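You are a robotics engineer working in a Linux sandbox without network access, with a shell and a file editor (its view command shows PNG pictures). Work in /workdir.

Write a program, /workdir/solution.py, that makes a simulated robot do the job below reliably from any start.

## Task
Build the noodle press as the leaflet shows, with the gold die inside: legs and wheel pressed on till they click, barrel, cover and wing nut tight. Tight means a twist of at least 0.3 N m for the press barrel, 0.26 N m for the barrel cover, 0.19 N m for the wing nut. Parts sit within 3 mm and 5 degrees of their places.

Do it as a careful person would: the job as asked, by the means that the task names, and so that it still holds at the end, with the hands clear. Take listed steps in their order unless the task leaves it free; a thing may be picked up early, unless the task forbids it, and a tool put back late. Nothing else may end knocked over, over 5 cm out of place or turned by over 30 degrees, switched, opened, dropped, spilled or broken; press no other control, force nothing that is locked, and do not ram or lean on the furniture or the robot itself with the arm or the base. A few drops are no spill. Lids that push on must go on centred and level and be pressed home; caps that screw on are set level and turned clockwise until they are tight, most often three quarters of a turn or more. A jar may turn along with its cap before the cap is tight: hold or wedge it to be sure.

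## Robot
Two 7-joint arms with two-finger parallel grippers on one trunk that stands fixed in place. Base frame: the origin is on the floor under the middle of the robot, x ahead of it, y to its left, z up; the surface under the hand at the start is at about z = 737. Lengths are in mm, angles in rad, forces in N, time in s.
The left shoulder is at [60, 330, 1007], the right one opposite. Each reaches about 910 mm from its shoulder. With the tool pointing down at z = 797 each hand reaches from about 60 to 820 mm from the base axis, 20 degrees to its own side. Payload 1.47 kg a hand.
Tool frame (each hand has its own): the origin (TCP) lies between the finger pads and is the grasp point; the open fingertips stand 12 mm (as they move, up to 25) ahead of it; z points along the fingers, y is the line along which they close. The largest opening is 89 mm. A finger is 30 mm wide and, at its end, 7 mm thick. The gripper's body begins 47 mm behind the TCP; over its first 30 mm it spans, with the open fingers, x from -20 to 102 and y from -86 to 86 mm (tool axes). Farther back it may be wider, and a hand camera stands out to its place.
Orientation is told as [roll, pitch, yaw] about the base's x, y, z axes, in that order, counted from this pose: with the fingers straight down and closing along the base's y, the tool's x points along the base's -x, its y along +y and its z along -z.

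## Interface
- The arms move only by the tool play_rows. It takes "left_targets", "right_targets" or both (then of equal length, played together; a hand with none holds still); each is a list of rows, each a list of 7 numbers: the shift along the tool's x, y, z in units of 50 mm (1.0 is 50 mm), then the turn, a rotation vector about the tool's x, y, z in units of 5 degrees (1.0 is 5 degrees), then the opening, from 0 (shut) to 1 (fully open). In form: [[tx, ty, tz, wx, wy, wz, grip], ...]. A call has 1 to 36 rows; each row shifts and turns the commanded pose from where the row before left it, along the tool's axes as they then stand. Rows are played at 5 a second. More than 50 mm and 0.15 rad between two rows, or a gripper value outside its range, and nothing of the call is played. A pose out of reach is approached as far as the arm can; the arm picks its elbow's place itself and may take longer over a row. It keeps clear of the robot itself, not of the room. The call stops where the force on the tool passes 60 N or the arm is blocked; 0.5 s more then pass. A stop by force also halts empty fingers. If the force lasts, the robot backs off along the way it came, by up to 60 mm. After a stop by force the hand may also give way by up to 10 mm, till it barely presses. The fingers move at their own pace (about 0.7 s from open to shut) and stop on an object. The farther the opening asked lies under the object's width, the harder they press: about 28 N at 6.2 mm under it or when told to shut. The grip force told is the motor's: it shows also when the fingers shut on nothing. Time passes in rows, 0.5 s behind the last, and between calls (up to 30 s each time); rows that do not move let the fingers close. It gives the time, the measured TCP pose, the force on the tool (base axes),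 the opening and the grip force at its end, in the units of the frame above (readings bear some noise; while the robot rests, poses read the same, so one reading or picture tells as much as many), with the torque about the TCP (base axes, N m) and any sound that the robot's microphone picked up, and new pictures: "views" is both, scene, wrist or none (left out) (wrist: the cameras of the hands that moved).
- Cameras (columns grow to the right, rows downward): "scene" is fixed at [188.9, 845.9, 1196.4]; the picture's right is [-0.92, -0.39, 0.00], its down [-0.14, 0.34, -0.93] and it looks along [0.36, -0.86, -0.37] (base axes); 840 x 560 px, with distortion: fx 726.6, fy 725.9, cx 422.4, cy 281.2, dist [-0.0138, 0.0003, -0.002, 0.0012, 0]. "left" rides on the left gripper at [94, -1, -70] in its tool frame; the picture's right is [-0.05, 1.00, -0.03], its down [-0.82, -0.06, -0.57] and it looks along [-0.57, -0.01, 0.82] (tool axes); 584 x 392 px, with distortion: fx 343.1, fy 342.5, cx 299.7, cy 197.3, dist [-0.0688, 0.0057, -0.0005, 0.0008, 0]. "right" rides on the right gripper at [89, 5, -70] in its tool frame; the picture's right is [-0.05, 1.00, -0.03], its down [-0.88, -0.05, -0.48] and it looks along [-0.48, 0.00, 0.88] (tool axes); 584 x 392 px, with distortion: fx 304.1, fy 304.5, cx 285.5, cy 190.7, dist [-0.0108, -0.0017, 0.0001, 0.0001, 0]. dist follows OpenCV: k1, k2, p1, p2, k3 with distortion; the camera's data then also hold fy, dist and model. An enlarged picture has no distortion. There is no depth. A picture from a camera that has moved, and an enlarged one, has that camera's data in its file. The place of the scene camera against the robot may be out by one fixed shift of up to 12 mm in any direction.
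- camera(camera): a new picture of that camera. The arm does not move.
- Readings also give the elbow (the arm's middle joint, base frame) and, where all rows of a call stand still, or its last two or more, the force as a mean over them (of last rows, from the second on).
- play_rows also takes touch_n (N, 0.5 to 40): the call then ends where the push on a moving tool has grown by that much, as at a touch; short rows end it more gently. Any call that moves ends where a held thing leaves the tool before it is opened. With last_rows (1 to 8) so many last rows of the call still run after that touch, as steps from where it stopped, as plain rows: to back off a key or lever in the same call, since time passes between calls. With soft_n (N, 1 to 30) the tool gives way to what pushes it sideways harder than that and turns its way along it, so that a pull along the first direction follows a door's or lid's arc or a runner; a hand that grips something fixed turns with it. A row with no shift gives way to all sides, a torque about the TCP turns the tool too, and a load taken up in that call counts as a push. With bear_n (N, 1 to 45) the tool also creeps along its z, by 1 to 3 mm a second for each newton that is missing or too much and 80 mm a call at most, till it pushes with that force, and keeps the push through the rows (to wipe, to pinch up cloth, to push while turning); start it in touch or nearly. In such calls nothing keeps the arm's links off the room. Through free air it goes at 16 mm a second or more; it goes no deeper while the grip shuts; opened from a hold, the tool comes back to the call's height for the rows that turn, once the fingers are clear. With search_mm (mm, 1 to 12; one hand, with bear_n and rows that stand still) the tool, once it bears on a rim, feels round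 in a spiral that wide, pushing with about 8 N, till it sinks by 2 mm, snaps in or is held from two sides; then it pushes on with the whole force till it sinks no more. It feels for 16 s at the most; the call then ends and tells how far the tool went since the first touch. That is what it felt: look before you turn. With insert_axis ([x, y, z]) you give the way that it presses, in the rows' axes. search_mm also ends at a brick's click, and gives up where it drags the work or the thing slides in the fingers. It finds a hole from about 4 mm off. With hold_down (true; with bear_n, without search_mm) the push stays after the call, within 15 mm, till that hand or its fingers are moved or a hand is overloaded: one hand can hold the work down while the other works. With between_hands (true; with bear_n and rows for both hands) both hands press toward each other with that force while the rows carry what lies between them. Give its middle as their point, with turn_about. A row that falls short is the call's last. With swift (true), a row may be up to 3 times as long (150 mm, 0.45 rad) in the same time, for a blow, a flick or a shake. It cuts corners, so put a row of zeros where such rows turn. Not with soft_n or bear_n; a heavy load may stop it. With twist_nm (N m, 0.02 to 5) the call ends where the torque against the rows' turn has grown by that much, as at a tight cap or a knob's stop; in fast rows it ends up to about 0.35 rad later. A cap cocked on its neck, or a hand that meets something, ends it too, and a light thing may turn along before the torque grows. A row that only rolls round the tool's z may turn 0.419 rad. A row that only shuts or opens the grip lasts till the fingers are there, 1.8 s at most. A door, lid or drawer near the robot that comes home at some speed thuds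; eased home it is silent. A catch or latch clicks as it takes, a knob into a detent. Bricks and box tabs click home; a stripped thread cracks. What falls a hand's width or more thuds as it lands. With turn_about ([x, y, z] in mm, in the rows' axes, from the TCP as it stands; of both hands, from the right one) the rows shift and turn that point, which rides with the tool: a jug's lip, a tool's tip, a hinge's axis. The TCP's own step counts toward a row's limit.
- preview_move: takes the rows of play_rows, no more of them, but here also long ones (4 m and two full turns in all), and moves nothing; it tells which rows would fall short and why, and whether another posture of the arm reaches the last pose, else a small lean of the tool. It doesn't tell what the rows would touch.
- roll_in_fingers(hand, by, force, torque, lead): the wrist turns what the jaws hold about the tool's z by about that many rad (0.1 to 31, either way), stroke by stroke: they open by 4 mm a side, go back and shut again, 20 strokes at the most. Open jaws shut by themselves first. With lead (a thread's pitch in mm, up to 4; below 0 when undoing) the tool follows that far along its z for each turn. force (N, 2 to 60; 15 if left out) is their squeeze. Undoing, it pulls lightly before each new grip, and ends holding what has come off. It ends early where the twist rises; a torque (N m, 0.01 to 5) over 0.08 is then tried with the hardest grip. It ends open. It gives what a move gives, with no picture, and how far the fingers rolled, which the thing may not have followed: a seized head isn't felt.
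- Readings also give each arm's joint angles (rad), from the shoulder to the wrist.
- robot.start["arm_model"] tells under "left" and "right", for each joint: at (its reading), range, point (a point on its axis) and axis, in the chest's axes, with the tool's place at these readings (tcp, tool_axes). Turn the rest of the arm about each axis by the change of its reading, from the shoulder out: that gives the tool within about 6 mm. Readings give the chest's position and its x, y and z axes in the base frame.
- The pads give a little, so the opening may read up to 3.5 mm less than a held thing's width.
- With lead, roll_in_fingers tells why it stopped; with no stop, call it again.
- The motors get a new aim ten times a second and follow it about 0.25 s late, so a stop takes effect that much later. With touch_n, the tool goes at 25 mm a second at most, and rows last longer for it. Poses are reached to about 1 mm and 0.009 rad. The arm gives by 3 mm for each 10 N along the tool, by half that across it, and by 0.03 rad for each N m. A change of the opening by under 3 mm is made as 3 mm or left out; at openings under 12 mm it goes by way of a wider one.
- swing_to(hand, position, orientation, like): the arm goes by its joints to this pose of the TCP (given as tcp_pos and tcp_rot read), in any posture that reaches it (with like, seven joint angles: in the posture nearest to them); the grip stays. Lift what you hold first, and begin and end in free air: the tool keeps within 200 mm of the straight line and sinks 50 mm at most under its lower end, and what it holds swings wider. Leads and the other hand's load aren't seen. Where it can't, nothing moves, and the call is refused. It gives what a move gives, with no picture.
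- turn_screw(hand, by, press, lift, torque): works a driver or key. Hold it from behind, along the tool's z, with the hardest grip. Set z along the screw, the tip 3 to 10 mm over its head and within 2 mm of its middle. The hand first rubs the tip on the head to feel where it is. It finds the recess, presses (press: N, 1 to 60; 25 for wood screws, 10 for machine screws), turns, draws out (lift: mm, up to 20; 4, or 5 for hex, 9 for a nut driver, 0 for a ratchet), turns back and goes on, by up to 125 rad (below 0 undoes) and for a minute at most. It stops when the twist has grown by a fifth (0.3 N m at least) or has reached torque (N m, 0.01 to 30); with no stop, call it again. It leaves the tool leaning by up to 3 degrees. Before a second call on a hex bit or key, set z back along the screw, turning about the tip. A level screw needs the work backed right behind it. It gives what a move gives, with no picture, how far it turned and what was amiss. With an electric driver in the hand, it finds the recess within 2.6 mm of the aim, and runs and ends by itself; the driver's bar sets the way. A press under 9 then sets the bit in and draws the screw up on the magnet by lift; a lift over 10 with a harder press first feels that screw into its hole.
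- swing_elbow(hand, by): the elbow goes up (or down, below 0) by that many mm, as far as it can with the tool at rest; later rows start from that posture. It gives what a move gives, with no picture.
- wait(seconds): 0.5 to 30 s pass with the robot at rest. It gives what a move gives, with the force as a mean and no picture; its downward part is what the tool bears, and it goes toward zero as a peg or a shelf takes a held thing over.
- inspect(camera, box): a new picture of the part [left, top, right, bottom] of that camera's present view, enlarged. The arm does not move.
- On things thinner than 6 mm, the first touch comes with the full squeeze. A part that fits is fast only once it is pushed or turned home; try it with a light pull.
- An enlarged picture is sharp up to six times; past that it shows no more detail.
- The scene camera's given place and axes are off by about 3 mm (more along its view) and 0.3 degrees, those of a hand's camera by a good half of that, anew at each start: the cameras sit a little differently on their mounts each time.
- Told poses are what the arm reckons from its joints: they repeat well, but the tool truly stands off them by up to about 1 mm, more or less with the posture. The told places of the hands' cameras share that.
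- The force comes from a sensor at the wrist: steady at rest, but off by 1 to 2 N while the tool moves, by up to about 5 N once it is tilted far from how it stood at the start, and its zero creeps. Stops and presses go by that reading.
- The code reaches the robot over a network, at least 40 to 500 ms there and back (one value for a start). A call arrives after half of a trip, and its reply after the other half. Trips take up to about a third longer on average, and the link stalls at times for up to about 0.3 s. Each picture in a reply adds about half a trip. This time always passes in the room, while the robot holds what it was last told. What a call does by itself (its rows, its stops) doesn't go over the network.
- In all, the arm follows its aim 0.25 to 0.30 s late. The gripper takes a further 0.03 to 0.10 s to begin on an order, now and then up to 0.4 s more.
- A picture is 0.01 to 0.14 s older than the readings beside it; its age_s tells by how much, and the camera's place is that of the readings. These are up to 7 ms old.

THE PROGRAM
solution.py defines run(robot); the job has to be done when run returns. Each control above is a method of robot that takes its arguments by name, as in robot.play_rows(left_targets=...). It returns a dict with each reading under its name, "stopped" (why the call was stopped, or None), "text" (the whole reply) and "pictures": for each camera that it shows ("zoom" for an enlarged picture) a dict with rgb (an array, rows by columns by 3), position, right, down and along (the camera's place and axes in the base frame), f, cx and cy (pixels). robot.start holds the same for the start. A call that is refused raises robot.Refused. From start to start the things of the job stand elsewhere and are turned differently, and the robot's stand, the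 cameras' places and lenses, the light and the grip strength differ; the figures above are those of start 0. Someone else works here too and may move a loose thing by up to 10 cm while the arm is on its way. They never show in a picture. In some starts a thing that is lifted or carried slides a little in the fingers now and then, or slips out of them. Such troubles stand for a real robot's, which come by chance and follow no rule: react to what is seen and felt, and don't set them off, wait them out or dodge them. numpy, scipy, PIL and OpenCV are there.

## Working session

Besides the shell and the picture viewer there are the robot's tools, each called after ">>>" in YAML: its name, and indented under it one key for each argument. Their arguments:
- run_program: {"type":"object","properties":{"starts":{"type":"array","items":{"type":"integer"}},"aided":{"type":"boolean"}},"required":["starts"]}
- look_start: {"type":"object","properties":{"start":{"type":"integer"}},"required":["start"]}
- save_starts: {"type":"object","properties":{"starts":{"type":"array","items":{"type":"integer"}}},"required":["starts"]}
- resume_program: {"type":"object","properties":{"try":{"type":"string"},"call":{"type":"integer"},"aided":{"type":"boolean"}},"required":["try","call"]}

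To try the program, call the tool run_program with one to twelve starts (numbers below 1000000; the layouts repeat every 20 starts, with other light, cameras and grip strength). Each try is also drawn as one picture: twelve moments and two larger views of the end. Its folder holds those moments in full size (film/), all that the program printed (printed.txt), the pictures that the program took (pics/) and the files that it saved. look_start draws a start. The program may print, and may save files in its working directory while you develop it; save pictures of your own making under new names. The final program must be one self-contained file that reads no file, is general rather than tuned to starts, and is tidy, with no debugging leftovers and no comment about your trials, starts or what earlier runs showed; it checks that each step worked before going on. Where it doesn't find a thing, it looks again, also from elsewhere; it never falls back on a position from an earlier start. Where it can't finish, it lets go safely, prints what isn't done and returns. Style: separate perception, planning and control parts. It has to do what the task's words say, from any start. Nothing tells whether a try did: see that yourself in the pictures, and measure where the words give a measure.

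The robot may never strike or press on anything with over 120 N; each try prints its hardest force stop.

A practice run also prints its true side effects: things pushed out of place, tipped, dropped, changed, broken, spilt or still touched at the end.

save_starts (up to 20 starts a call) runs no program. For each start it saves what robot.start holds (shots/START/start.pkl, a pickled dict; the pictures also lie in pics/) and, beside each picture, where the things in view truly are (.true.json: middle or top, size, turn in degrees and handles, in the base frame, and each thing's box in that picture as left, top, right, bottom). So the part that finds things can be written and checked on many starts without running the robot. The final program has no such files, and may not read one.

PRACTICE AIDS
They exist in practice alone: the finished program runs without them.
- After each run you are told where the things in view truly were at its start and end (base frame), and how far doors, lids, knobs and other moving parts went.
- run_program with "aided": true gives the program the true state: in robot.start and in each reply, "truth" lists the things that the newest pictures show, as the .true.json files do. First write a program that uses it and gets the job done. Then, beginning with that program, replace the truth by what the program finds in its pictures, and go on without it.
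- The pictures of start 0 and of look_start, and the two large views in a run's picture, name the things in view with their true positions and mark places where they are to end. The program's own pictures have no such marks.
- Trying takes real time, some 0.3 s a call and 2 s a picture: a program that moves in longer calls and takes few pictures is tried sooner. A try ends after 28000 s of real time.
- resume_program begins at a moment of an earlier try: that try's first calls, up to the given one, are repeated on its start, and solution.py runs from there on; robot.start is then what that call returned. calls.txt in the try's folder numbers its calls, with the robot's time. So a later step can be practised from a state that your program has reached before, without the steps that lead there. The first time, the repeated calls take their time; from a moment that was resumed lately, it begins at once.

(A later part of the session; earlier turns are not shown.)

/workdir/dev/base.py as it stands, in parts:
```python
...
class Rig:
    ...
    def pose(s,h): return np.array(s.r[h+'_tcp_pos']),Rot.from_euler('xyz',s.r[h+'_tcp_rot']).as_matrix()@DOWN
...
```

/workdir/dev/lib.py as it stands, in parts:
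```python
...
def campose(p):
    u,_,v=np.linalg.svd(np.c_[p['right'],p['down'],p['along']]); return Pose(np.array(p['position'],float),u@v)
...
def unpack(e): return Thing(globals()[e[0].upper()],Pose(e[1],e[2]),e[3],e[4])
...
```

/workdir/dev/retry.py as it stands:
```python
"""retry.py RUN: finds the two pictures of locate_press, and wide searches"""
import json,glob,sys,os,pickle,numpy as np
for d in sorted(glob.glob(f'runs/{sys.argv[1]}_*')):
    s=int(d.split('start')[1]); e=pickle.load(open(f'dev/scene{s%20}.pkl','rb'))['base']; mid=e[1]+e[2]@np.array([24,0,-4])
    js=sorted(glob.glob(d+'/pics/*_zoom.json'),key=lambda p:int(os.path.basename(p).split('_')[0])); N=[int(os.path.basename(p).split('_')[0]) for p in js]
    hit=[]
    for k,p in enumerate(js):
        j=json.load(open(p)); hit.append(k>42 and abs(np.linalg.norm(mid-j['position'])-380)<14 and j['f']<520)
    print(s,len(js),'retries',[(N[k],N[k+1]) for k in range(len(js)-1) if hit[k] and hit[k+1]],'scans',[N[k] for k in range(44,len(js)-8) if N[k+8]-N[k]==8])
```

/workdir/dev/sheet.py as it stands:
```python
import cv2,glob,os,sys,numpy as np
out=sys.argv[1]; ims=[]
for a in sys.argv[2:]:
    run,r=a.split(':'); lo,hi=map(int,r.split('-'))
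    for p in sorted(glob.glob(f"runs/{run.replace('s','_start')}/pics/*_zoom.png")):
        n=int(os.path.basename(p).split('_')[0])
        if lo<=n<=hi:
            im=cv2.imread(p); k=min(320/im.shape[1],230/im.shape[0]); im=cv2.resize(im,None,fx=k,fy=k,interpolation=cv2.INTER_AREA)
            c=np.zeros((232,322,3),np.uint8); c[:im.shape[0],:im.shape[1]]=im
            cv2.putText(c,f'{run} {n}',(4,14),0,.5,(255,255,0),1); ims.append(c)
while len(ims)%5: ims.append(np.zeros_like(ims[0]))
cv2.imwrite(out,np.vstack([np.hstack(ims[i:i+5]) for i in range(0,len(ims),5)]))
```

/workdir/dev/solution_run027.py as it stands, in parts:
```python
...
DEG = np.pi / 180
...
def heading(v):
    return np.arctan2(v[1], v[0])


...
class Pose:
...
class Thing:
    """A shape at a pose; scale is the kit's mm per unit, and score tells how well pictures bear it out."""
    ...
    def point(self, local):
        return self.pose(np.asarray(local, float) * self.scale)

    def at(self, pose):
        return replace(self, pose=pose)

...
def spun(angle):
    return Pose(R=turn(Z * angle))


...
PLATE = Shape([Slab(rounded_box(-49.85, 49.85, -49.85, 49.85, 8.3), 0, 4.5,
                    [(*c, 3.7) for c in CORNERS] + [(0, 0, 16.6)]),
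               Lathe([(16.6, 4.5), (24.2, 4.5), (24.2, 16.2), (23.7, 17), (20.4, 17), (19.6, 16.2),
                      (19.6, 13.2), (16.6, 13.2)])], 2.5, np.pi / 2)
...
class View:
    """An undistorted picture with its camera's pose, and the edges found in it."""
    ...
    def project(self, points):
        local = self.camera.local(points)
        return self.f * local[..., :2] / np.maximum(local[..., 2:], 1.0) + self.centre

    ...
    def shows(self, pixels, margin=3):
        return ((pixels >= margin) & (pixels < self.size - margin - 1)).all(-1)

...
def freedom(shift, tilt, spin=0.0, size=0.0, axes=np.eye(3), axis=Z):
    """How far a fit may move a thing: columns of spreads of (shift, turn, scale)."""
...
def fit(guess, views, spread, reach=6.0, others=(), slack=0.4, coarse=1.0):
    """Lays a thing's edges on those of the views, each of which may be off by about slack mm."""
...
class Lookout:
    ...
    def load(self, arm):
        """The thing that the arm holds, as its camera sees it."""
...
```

View /workdir/pics/c.png

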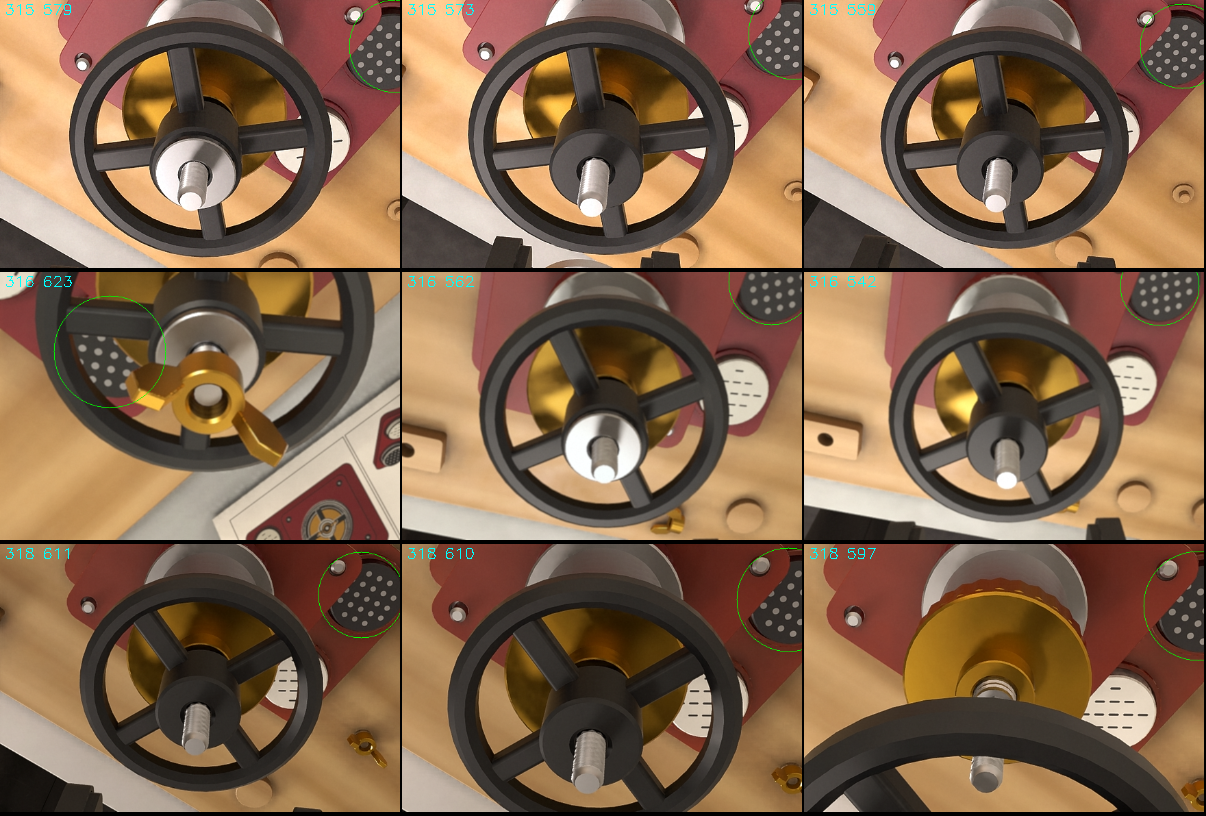

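View /workdir/pics/a.png

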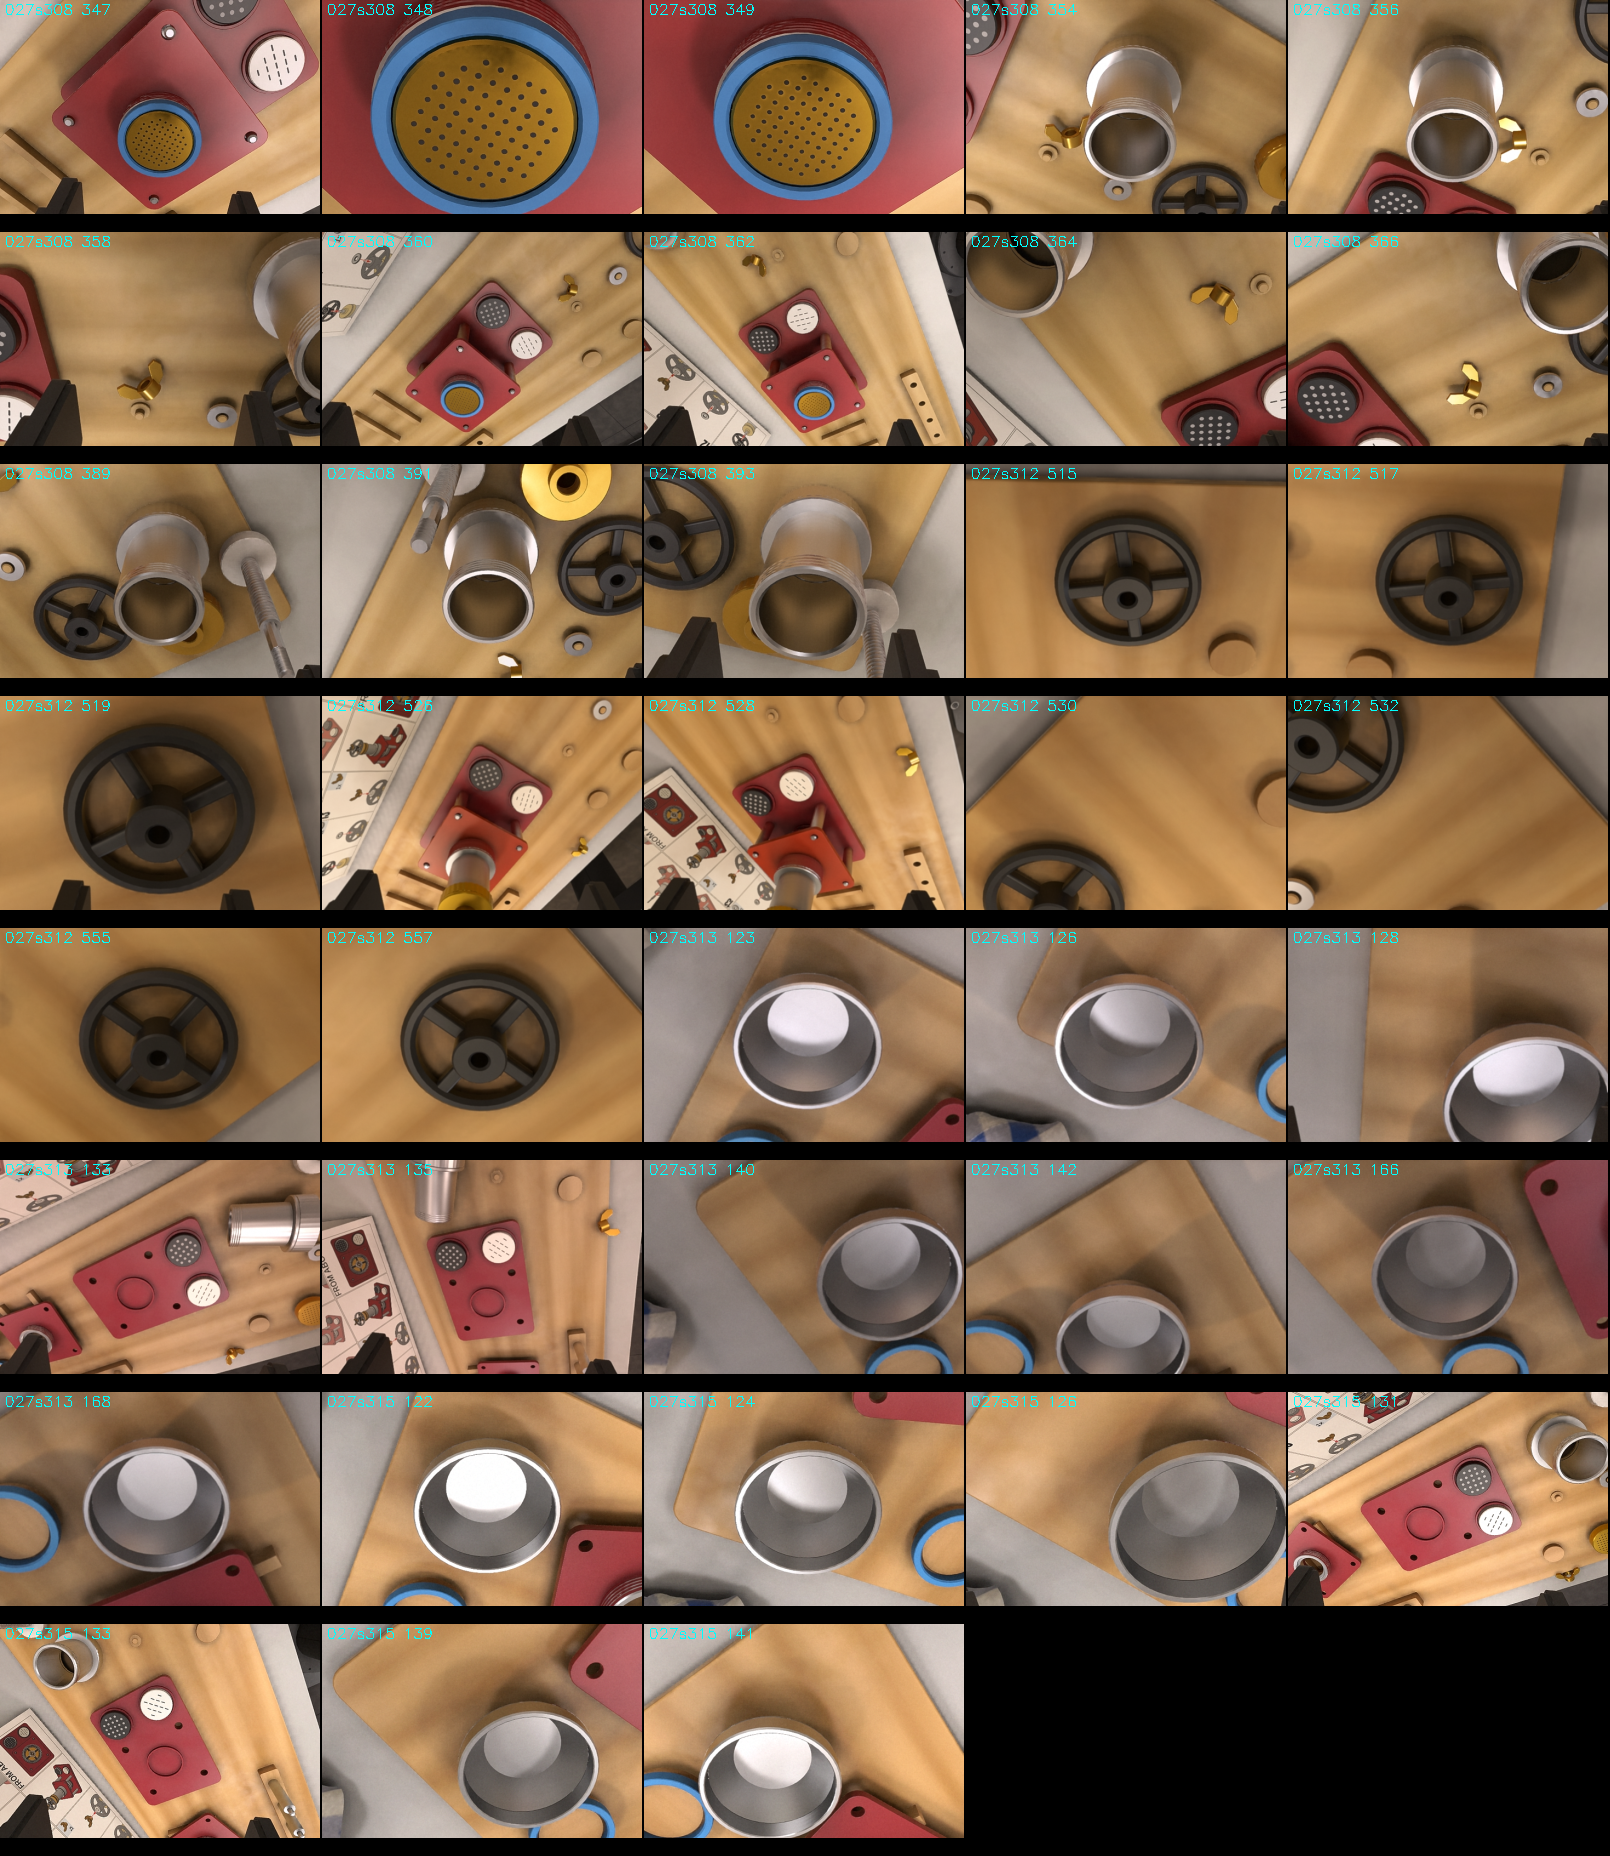

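View /workdir/pics/b.png

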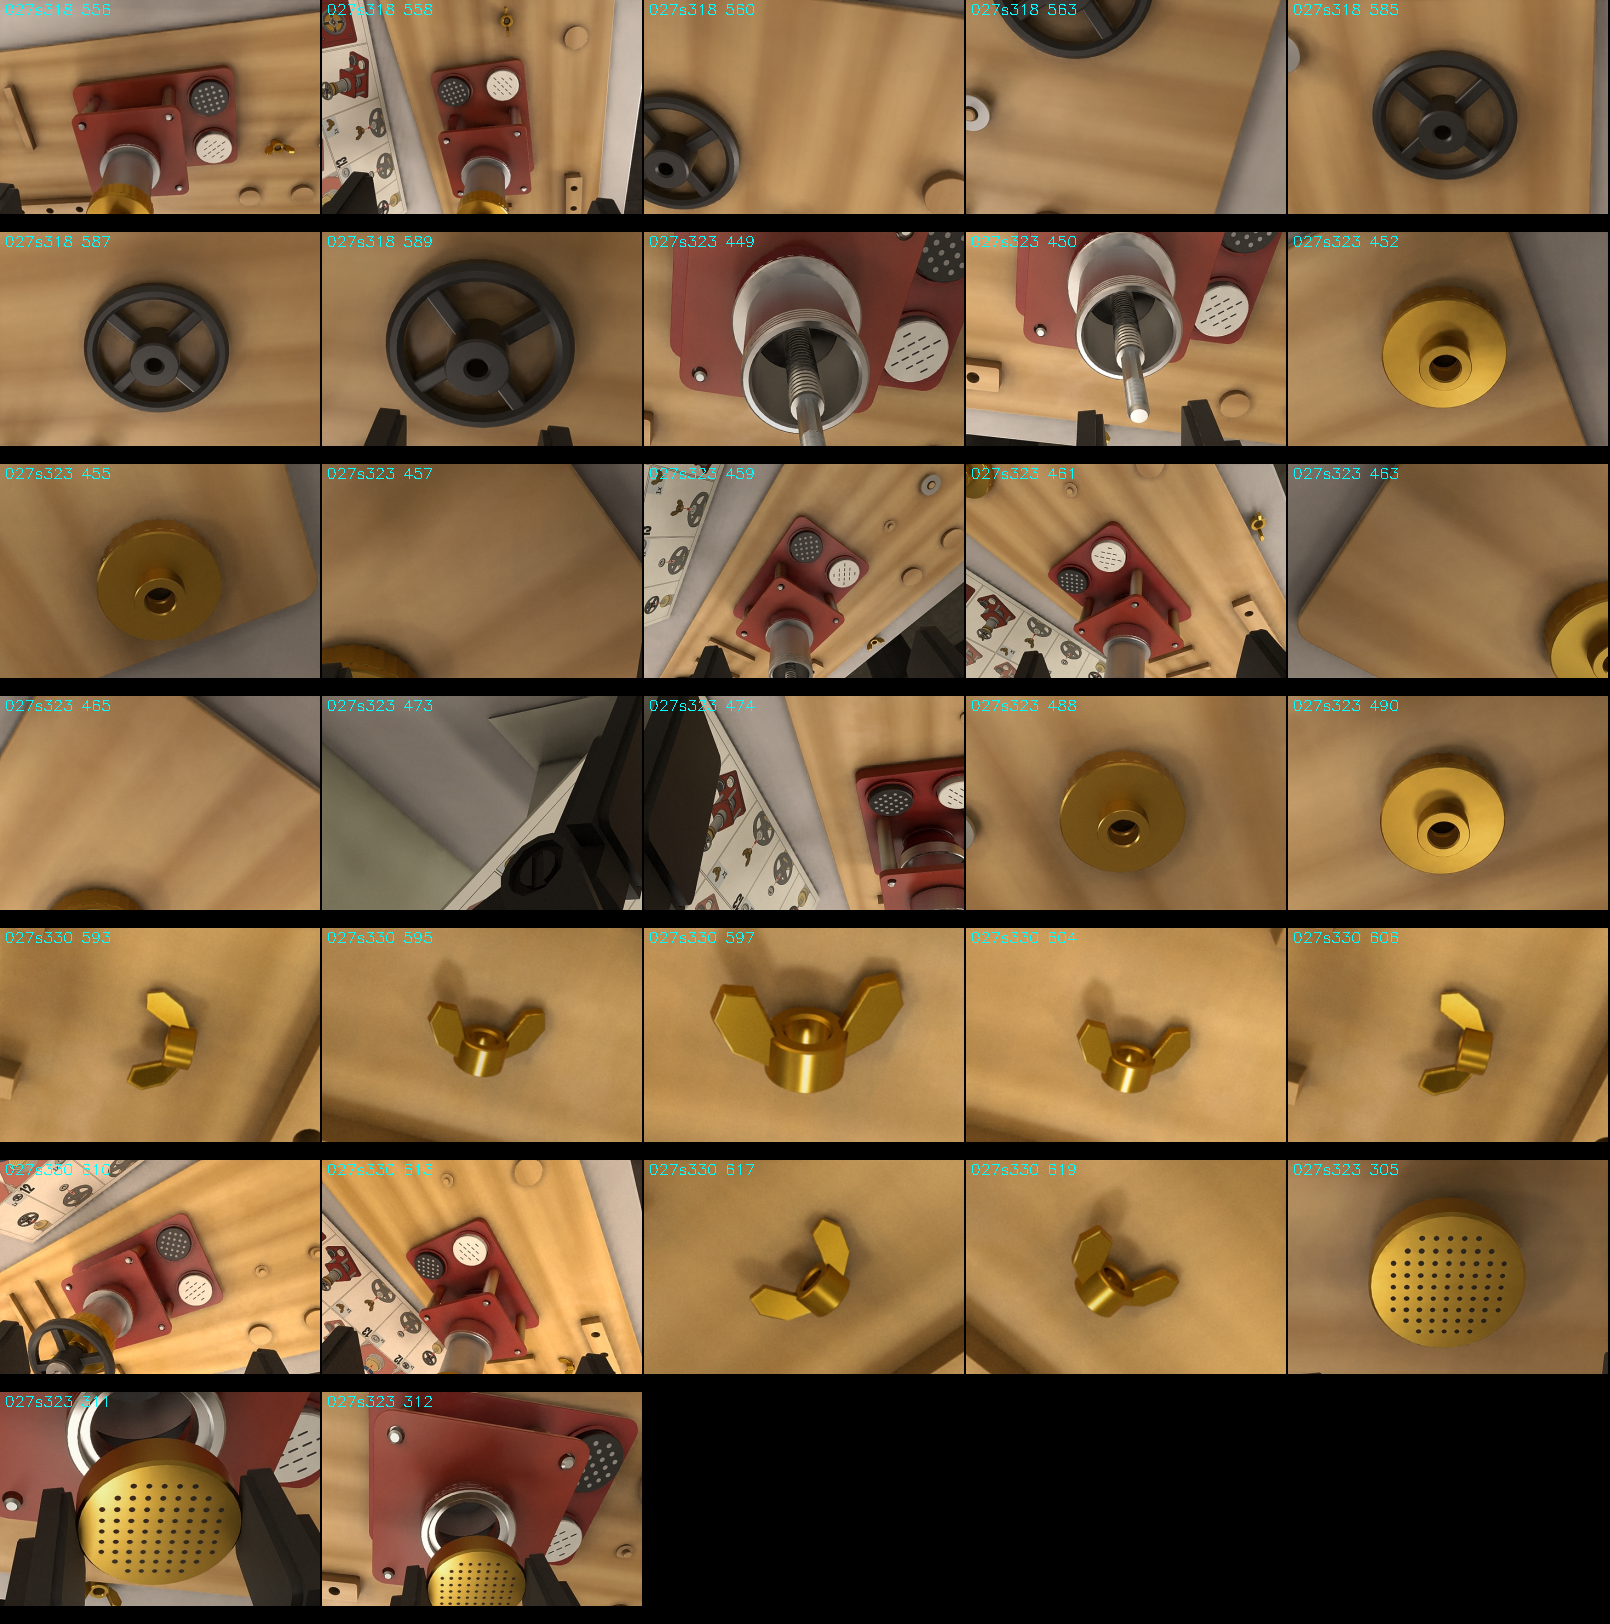

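```bash
cd /workdir && export OMP_NUM_THREADS=1 OPENBLAS_NUM_THREADS=1 && sed -i "s/<14 and j\['f'\]<520/<20 and j['f']<580/" dev/retry.py && python dev/retry.py 027 && cat > dev/when.py <<'EOF'
from lib import *
d='runs/027_start354'; b=unpack(pickle.load(open('dev/scene14.pkl','rb'))['base'])
js=sorted(glob.glob(d+'/pics/*_zoom.json')); T=[l.split()[:2] for l in open(d+'/calls.txt') if 'inspect' in l]
for p,t in zip(js,T):
    j=json.load(open(p)); n=int(os.path.basename(p)[:3])
    if n<300: continue
    j['rgb']=cv2.imread(p[:-4]+'png')[...,::-1].copy(); v=View(j,campose(j))
    g=Thing(PLATE,Pose(b.point((0,0,49.8)),b.pose.R),b.scale)
    if v.shows(v.project(g.corners)).mean()<.3: continue
    s=max((fit(g.at(g.pose@spun(a*DEG)),[v],freedom((4,4,.5),0,.05),9,slack=.02) for a in(0,-2,-4,-6)),key=lambda t:t.score)
    if s.score>.2: print(n,t,'%.2f'%s.score,s.pose.p,'%.1f'%(heading(s.pose.R[:,0])/DEG))
EOF
python dev/when.py; ls runs/027_start318/pics | grep -E '^5[3-5].*png' | tr '\n' ' '; ls runs/027_start330/pics | grep -E '^6.*png' | tr '\n' ' '; sed -n '/def team/,/def over/p' src/30_plan.py | head -40
```

```text
305 179 retries [] scans []
308 200 retries [(360, 362)] scans [369, 379]
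311 172 retries [] scans []
312 204 retries [(526, 528)] scans [534, 545]
313 206 retries [(133, 135)] scans [145, 155]
315 185 retries [(131, 133)] scans []
316 180 retries [] scans []
318 197 retries [(556, 558)] scans [565, 575]
323 208 retries [(459, 461)] scans [467, 477]
330 190 retries [(610, 613)] scans []
341 178 retries [] scans []
354 178 retries [] scans []
300 ['261', '491.7'] 0.24 [587.88  63.4  808.84] -88.5
323 ['283', '538.8'] 0.76 [579.4   61.54 808.49] -87.0
324 ['284', '539.4'] 0.73 [579.36  61.61 808.36] -87.2
342 ['300', '580.7'] 0.45 [579.67  61.46 808.62] -87.3
343 ['301', '581.9'] 0.52 [579.74  61.46 808.68] -87.2
349 ['307', '592.8'] 0.53 [579.49  61.8  808.29] -87.2
350 ['308', '593.4'] 0.45 [580.37  61.25 808.83] -86.4
363 ['320', '621.7'] 0.41 [579.68  61.51 808.64] -87.3
364 ['321', '622.3'] 0.49 [579.58  61.73 808.45] -87.1
365 ['322', '622.9'] 0.35 [579.31  61.75 808.66] -86.2
372 ['328', '634.2'] 0.29 [578.18  62.37 809.42] -86.7
373 ['329', '634.8'] 0.36 [577.21  63.44 808.81] -90.4
374 ['330', '635.4'] 0.35 [577.17  63.36 808.77] -90.4
403 ['357', '706.5'] 0.21 [579.83  59.04 808.55] -86.8
452 ['404', '822.0'] 0.39 [581.68  61.02 808.68] -89.2
453 ['405', '822.6'] 0.31 [581.68  61.1  808.68] -89.3
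469 ['420', '855.3'] 0.26 [575.1   58.25 808.37] -89.1
476 ['427', '875.0'] 0.23 [574.2   58.77 808.69] -88.4
477 ['428', '875.6'] 0.20 [575.48  57.23 808.88] -90.0
490 ['440', '904.8'] 0.22 [580.83  48.55 808.72] -91.5
491 ['441', '906.1'] 0.21 [578.69  60.45 808.44] -89.6
492 ['442', '906.7'] 0.23 [580.82  48.68 808.74] -84.5
503 ['452', '928.7'] 0.21 [579.02  58.89 808.67] -88.0
547 ['494', '1036.6'] 0.23 [581.73  59.95 808.46] -89.6
541_zoom.png 542_zoom.png 543_zoom.png 545_zoom.png 547_zoom.png 549_zoom.png 556_zoom.png 558_zoom.png 604_zoom.png 606_zoom.png 610_zoom.png 613_zoom.png 617_zoom.png 619_zoom.png 623_zoom.png 634_zoom.png 636_zoom.png 639_zoom.png 646_zoom.png 648_zoom.png 650_zoom.png 657_zoom.png 658_zoom.png 664_zoom.png 665_zoom.png 670_zoom.png 675_zoom.png     def team(self, step):
        """The grasp that turns a part, and the other hand's that braces what would turn along, if anything does."""
        if not step.brace:
            return self.stroke(step.name, HANDS), None
        pairs = [(self.stroke(step.name, [hand]), self.brace(step.brace, OTHER[hand])) for hand in HANDS]
        return min(pairs, key=lambda pair: pair[0].cost + pair[1].cost)

    def over(self, point, opening, yaws=SPINS, leans=(0, 0.1, 0.2)):
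```

```bash
cd /workdir && export OMP_NUM_THREADS=1 OPENBLAS_NUM_THREADS=1 && sed -e 's/if n<300/if not 55<n<325/' -e 's/g=Thing(PLATE.*/g=b/' -e 's/s.score>.2/s.score>.3/' dev/when.py > dev/when2.py && python dev/when2.py; sed -n 266,286p runs/027_start354/calls.txt | tr '\n' ';'
```

```text
63 ['54', '80.3'] 0.43 [581.83  57.41 753.02] -84.2
85 ['71', '122.7'] 0.33 [585.5   60.23 752.27] -84.3
87 ['72', '123.9'] 0.45 [585.74  60.24 752.28] -84.4
100 ['82', '147.3'] 0.52 [581.93  61.46 752.44] -86.4
121 ['100', '186.3'] 0.45 [581.51  61.28 752.55] -86.5
131 ['108', '206.6'] 0.55 [580.6   61.03 752.55] -86.7
146 ['121', '233.3'] 0.33 [580.47  60.86 752.64] -86.7
147 ['122', '234.6'] 0.44 [580.55  61.12 752.48] -86.9
154 ['128', '245.5'] 0.39 [580.59  60.95 752.82] -86.8
155 ['129', '246.1'] 0.44 [580.42  61.66 752.38] -87.0
172 ['144', '278.6'] 0.39 [576.09  62.9  752.18] -86.7
211 ['179', '343.8'] 0.40 [576.8   58.65 752.34] -86.7
228 ['195', '368.5'] 0.35 [578.48  58.35 752.85] -86.7
248 ['213', '407.7'] 0.34 [576.36  59.35 752.47] -86.7
264 ['228', '430.6'] 0.30 [576.54  59.42 752.99] -86.5
284 ['246', '468.7'] 0.31 [576.45  61.43 752.74] -86.8
266 503.2 s inspect;267 507.2 s play_rows;268 507.5 s inspect;269 513.0 s play_rows;270 513.4 s inspect;271 514.9 s play_rows;272 517.8 s play_rows;273 519.5 s play_rows;274 521.2 s play_rows;275 524.4 s play_rows;276 524.7 s inspect;277 527.4 s inspect;278 528.9 s play_rows;279 530.4 s play_rows;280 533.3 s play_rows;281 534.6 s play_rows;282 538.5 s play_rows;283 538.8 s inspect;284 539.4 s inspect;285 543.0 s play_rows;286 545.4 s swing_to;
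```

```bash
cd /workdir && sed -n 60,92p runs/027_start354/calls.txt | tr '\n' ';'; python dev/sheet.py pics/a.png 027s354:60-133; for n in 085 087 100; do cat runs/027_start354/pics/${n}_zoom.json; echo; done
```

```text
60 96.3 s play_rows;61 96.6 s inspect;62 102.5 s play_rows;63 104.1 s swing_to;64 109.8 s play_rows;65 110.1 s inspect;66 111.6 s play_rows;67 114.5 s play_rows;68 116.3 s play_rows;69 118.0 s play_rows;70 122.3 s play_rows;71 122.7 s inspect;72 123.9 s inspect;73 125.4 s play_rows;74 126.9 s play_rows;75 128.8 s play_rows;76 130.5 s play_rows;77 139.5 s play_rows;78 140.8 s play_rows;79 141.9 s play_rows;80 143.1 s play_rows;81 147.0 s play_rows;82 147.3 s inspect;83 147.9 s inspect;84 152.2 s play_rows;85 153.8 s swing_to;86 157.8 s play_rows;87 158.1 s inspect;88 162.1 s play_rows;89 162.5 s inspect;90 167.9 s play_rows;91 169.5 s swing_to;92 174.3 s play_rows;{"position": [687.8, -83.2, 889.0], "right": [-0.7015, -0.7122, 0.0279], "down": [-0.6057, 0.6164, 0.5033], "along": [-0.3756, 0.3362, -0.8637], "f": 869.7, "cx": 278.4, "cy": 25.6, "age_s": 0.026}
{"position": [687.8, -83.2, 888.9], "right": [-0.7015, -0.7122, 0.028], "down": [-0.6056, 0.6164, 0.5033], "along": [-0.3757, 0.3362, -0.8636], "f": 582.7, "cx": 279.5, "cy": 144.9, "age_s": 0.043}
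{"position": [688.1, -78.6, 914.5], "right": [-0.6761, -0.7352, 0.0487], "down": [-0.6142, 0.5989, 0.5138], "along": [-0.4069, 0.3175, -0.8565], "f": 628.2, "cx": 306.6, "cy": 208.2, "age_s": 0.035}
```

View /workdir/pics/a.png

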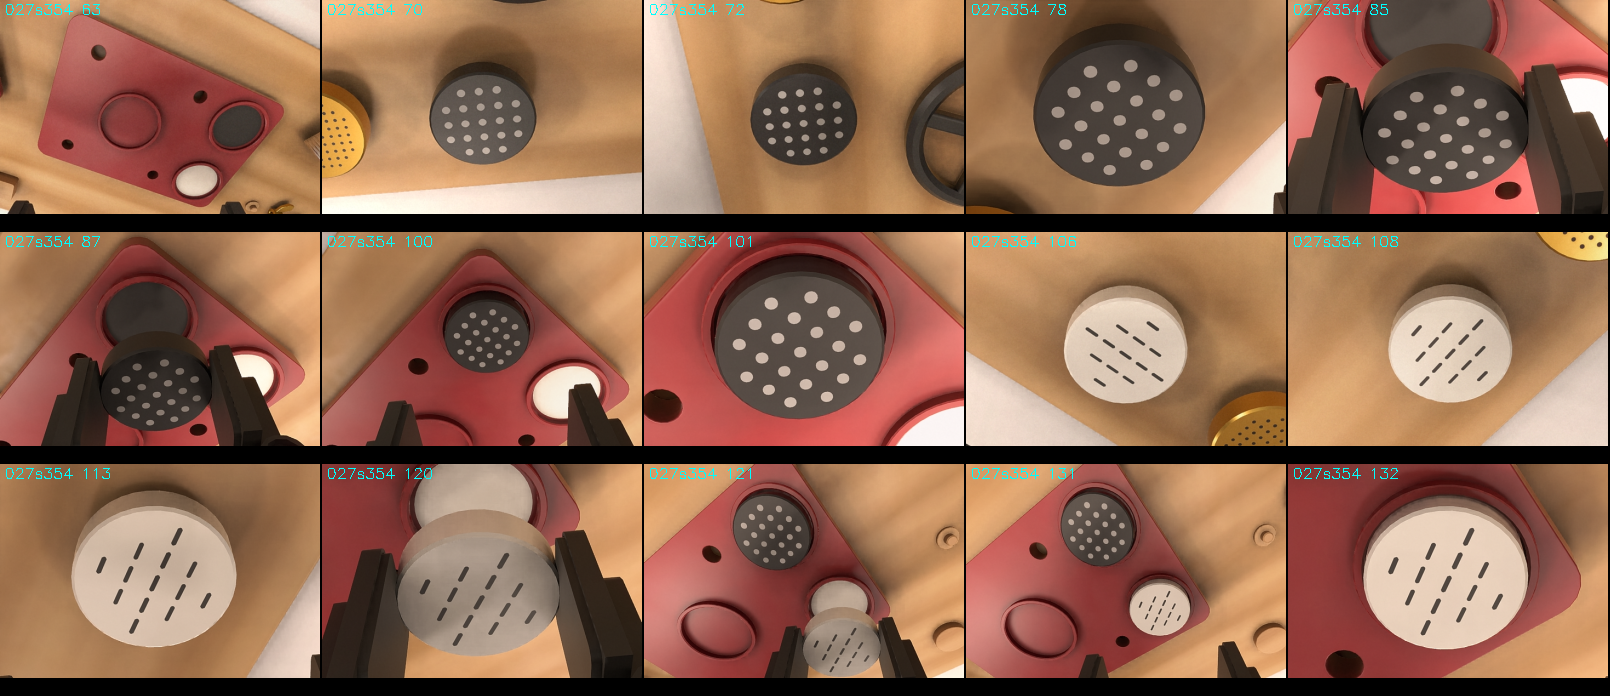

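```bash
cd /workdir && python - <<'EOF'
import glob,numpy as np
for run in('025','026','027'):
    for d in sorted(glob.glob(f'runs/{run}_*')):
        L=[l.split() for l in open(d+'/calls.txt')]; t=np.diff([0]+[float(l[1]) for l in L]); k=''.join(l[3][0] for l in L); out=[]
        for i in range(len(k)):
            if k[i:i+9]=='iippppppp' and t[i+2:i+4].max()<3 and t[i+6]>3.2 and t[i+5]<2.6: out.append((i+7,round(float(t[i+6]),1)))
        true=[int(l.split()[1]) for l in open(d+'/log.txt') if 'search_mm' in l] if run=='025' else ''
        print(d[5:],out,true)
EOF
python dev/sheet.py pics/a.png 027s318:545-563 027s330:623-675
```

```text
025_start105 [(100, 9.4), (174, 3.8)] [100, 174]
025_start111 [(169, 3.9), (221, 3.4)] [169, 221]
025_start88 [(176, 3.3)] [176, 272]
025_start92 [(167, 3.5)] [167]
025_start93 [] []
025_start95 [(625, 17.3)] [168, 625]
025_start96 [(234, 17.9)] [234]
025_start98 [] []
026_start200 [(241, 3.8)] 
026_start201 [] 
026_start202 [(178, 6.9), (593, 17.3)] 
026_start203 [(135, 7.2), (222, 3.8), (251, 17.3), (260, 17.2), (269, 17.2)] 
026_start204 [(139, 9.3), (188, 17.6), (224, 7.7), (259, 6.0)] 
026_start206 [(179, 3.5)] 
026_start207 [] 
026_start209 [] 
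026_start210 [(240, 4.1)] 
026_start214 [(77, 8.6), (237, 7.1)] 
026_start217 [] 
026_start219 [(167, 3.5)] 
027_start305 [] 
027_start308 [(172, 7.9)] 
027_start311 [] 
027_start312 [(205, 4.8)] 
027_start313 [(180, 5.3), (209, 5.5)] 
027_start315 [(185, 8.6), (243, 3.4), (583, 8.0)] 
027_start316 [] 
027_start318 [(177, 3.6), (239, 7.6)] 
027_start323 [] 
027_start330 [] 
027_start341 [] 
027_start354 [(77, 9.0), (105, 8.7)] 
```

View /workdir/pics/a.png

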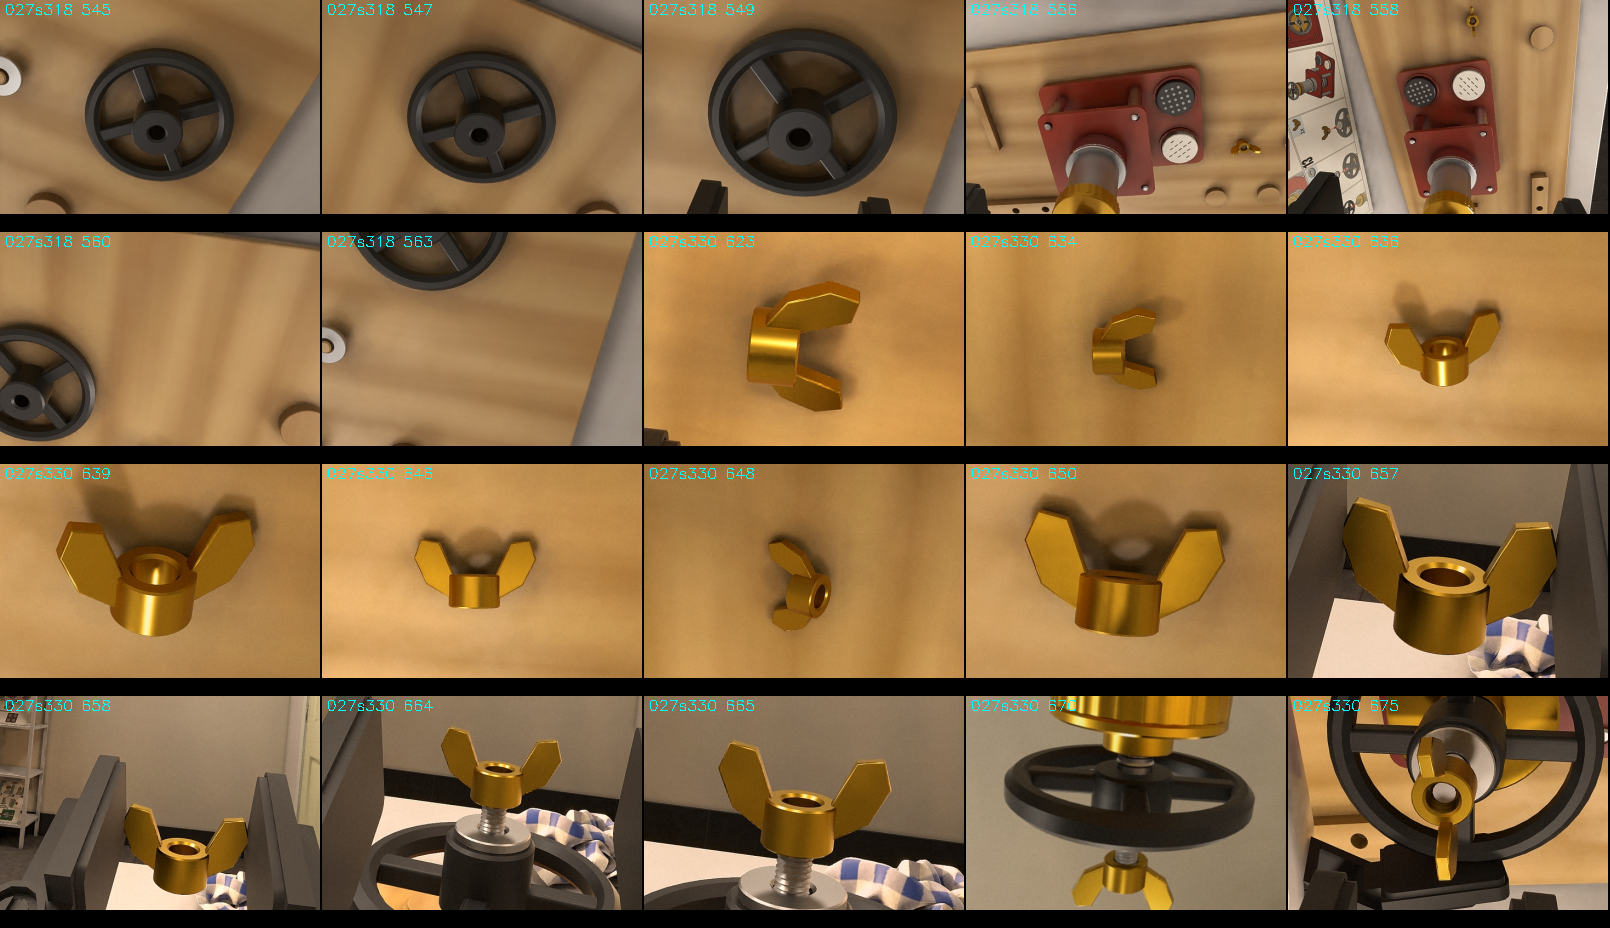

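```bash
cd /workdir && for d in runs/027_*; do cmp solution.py $d/solution.py || echo differs $d; done; echo checked; python dev/lint.py | head -3; tail -3 solution.py
```

```text
checked
undefined set()
unused ['__matmul__', '__call__']
long []

def run(robot):
    Assembly(robot).build()
```

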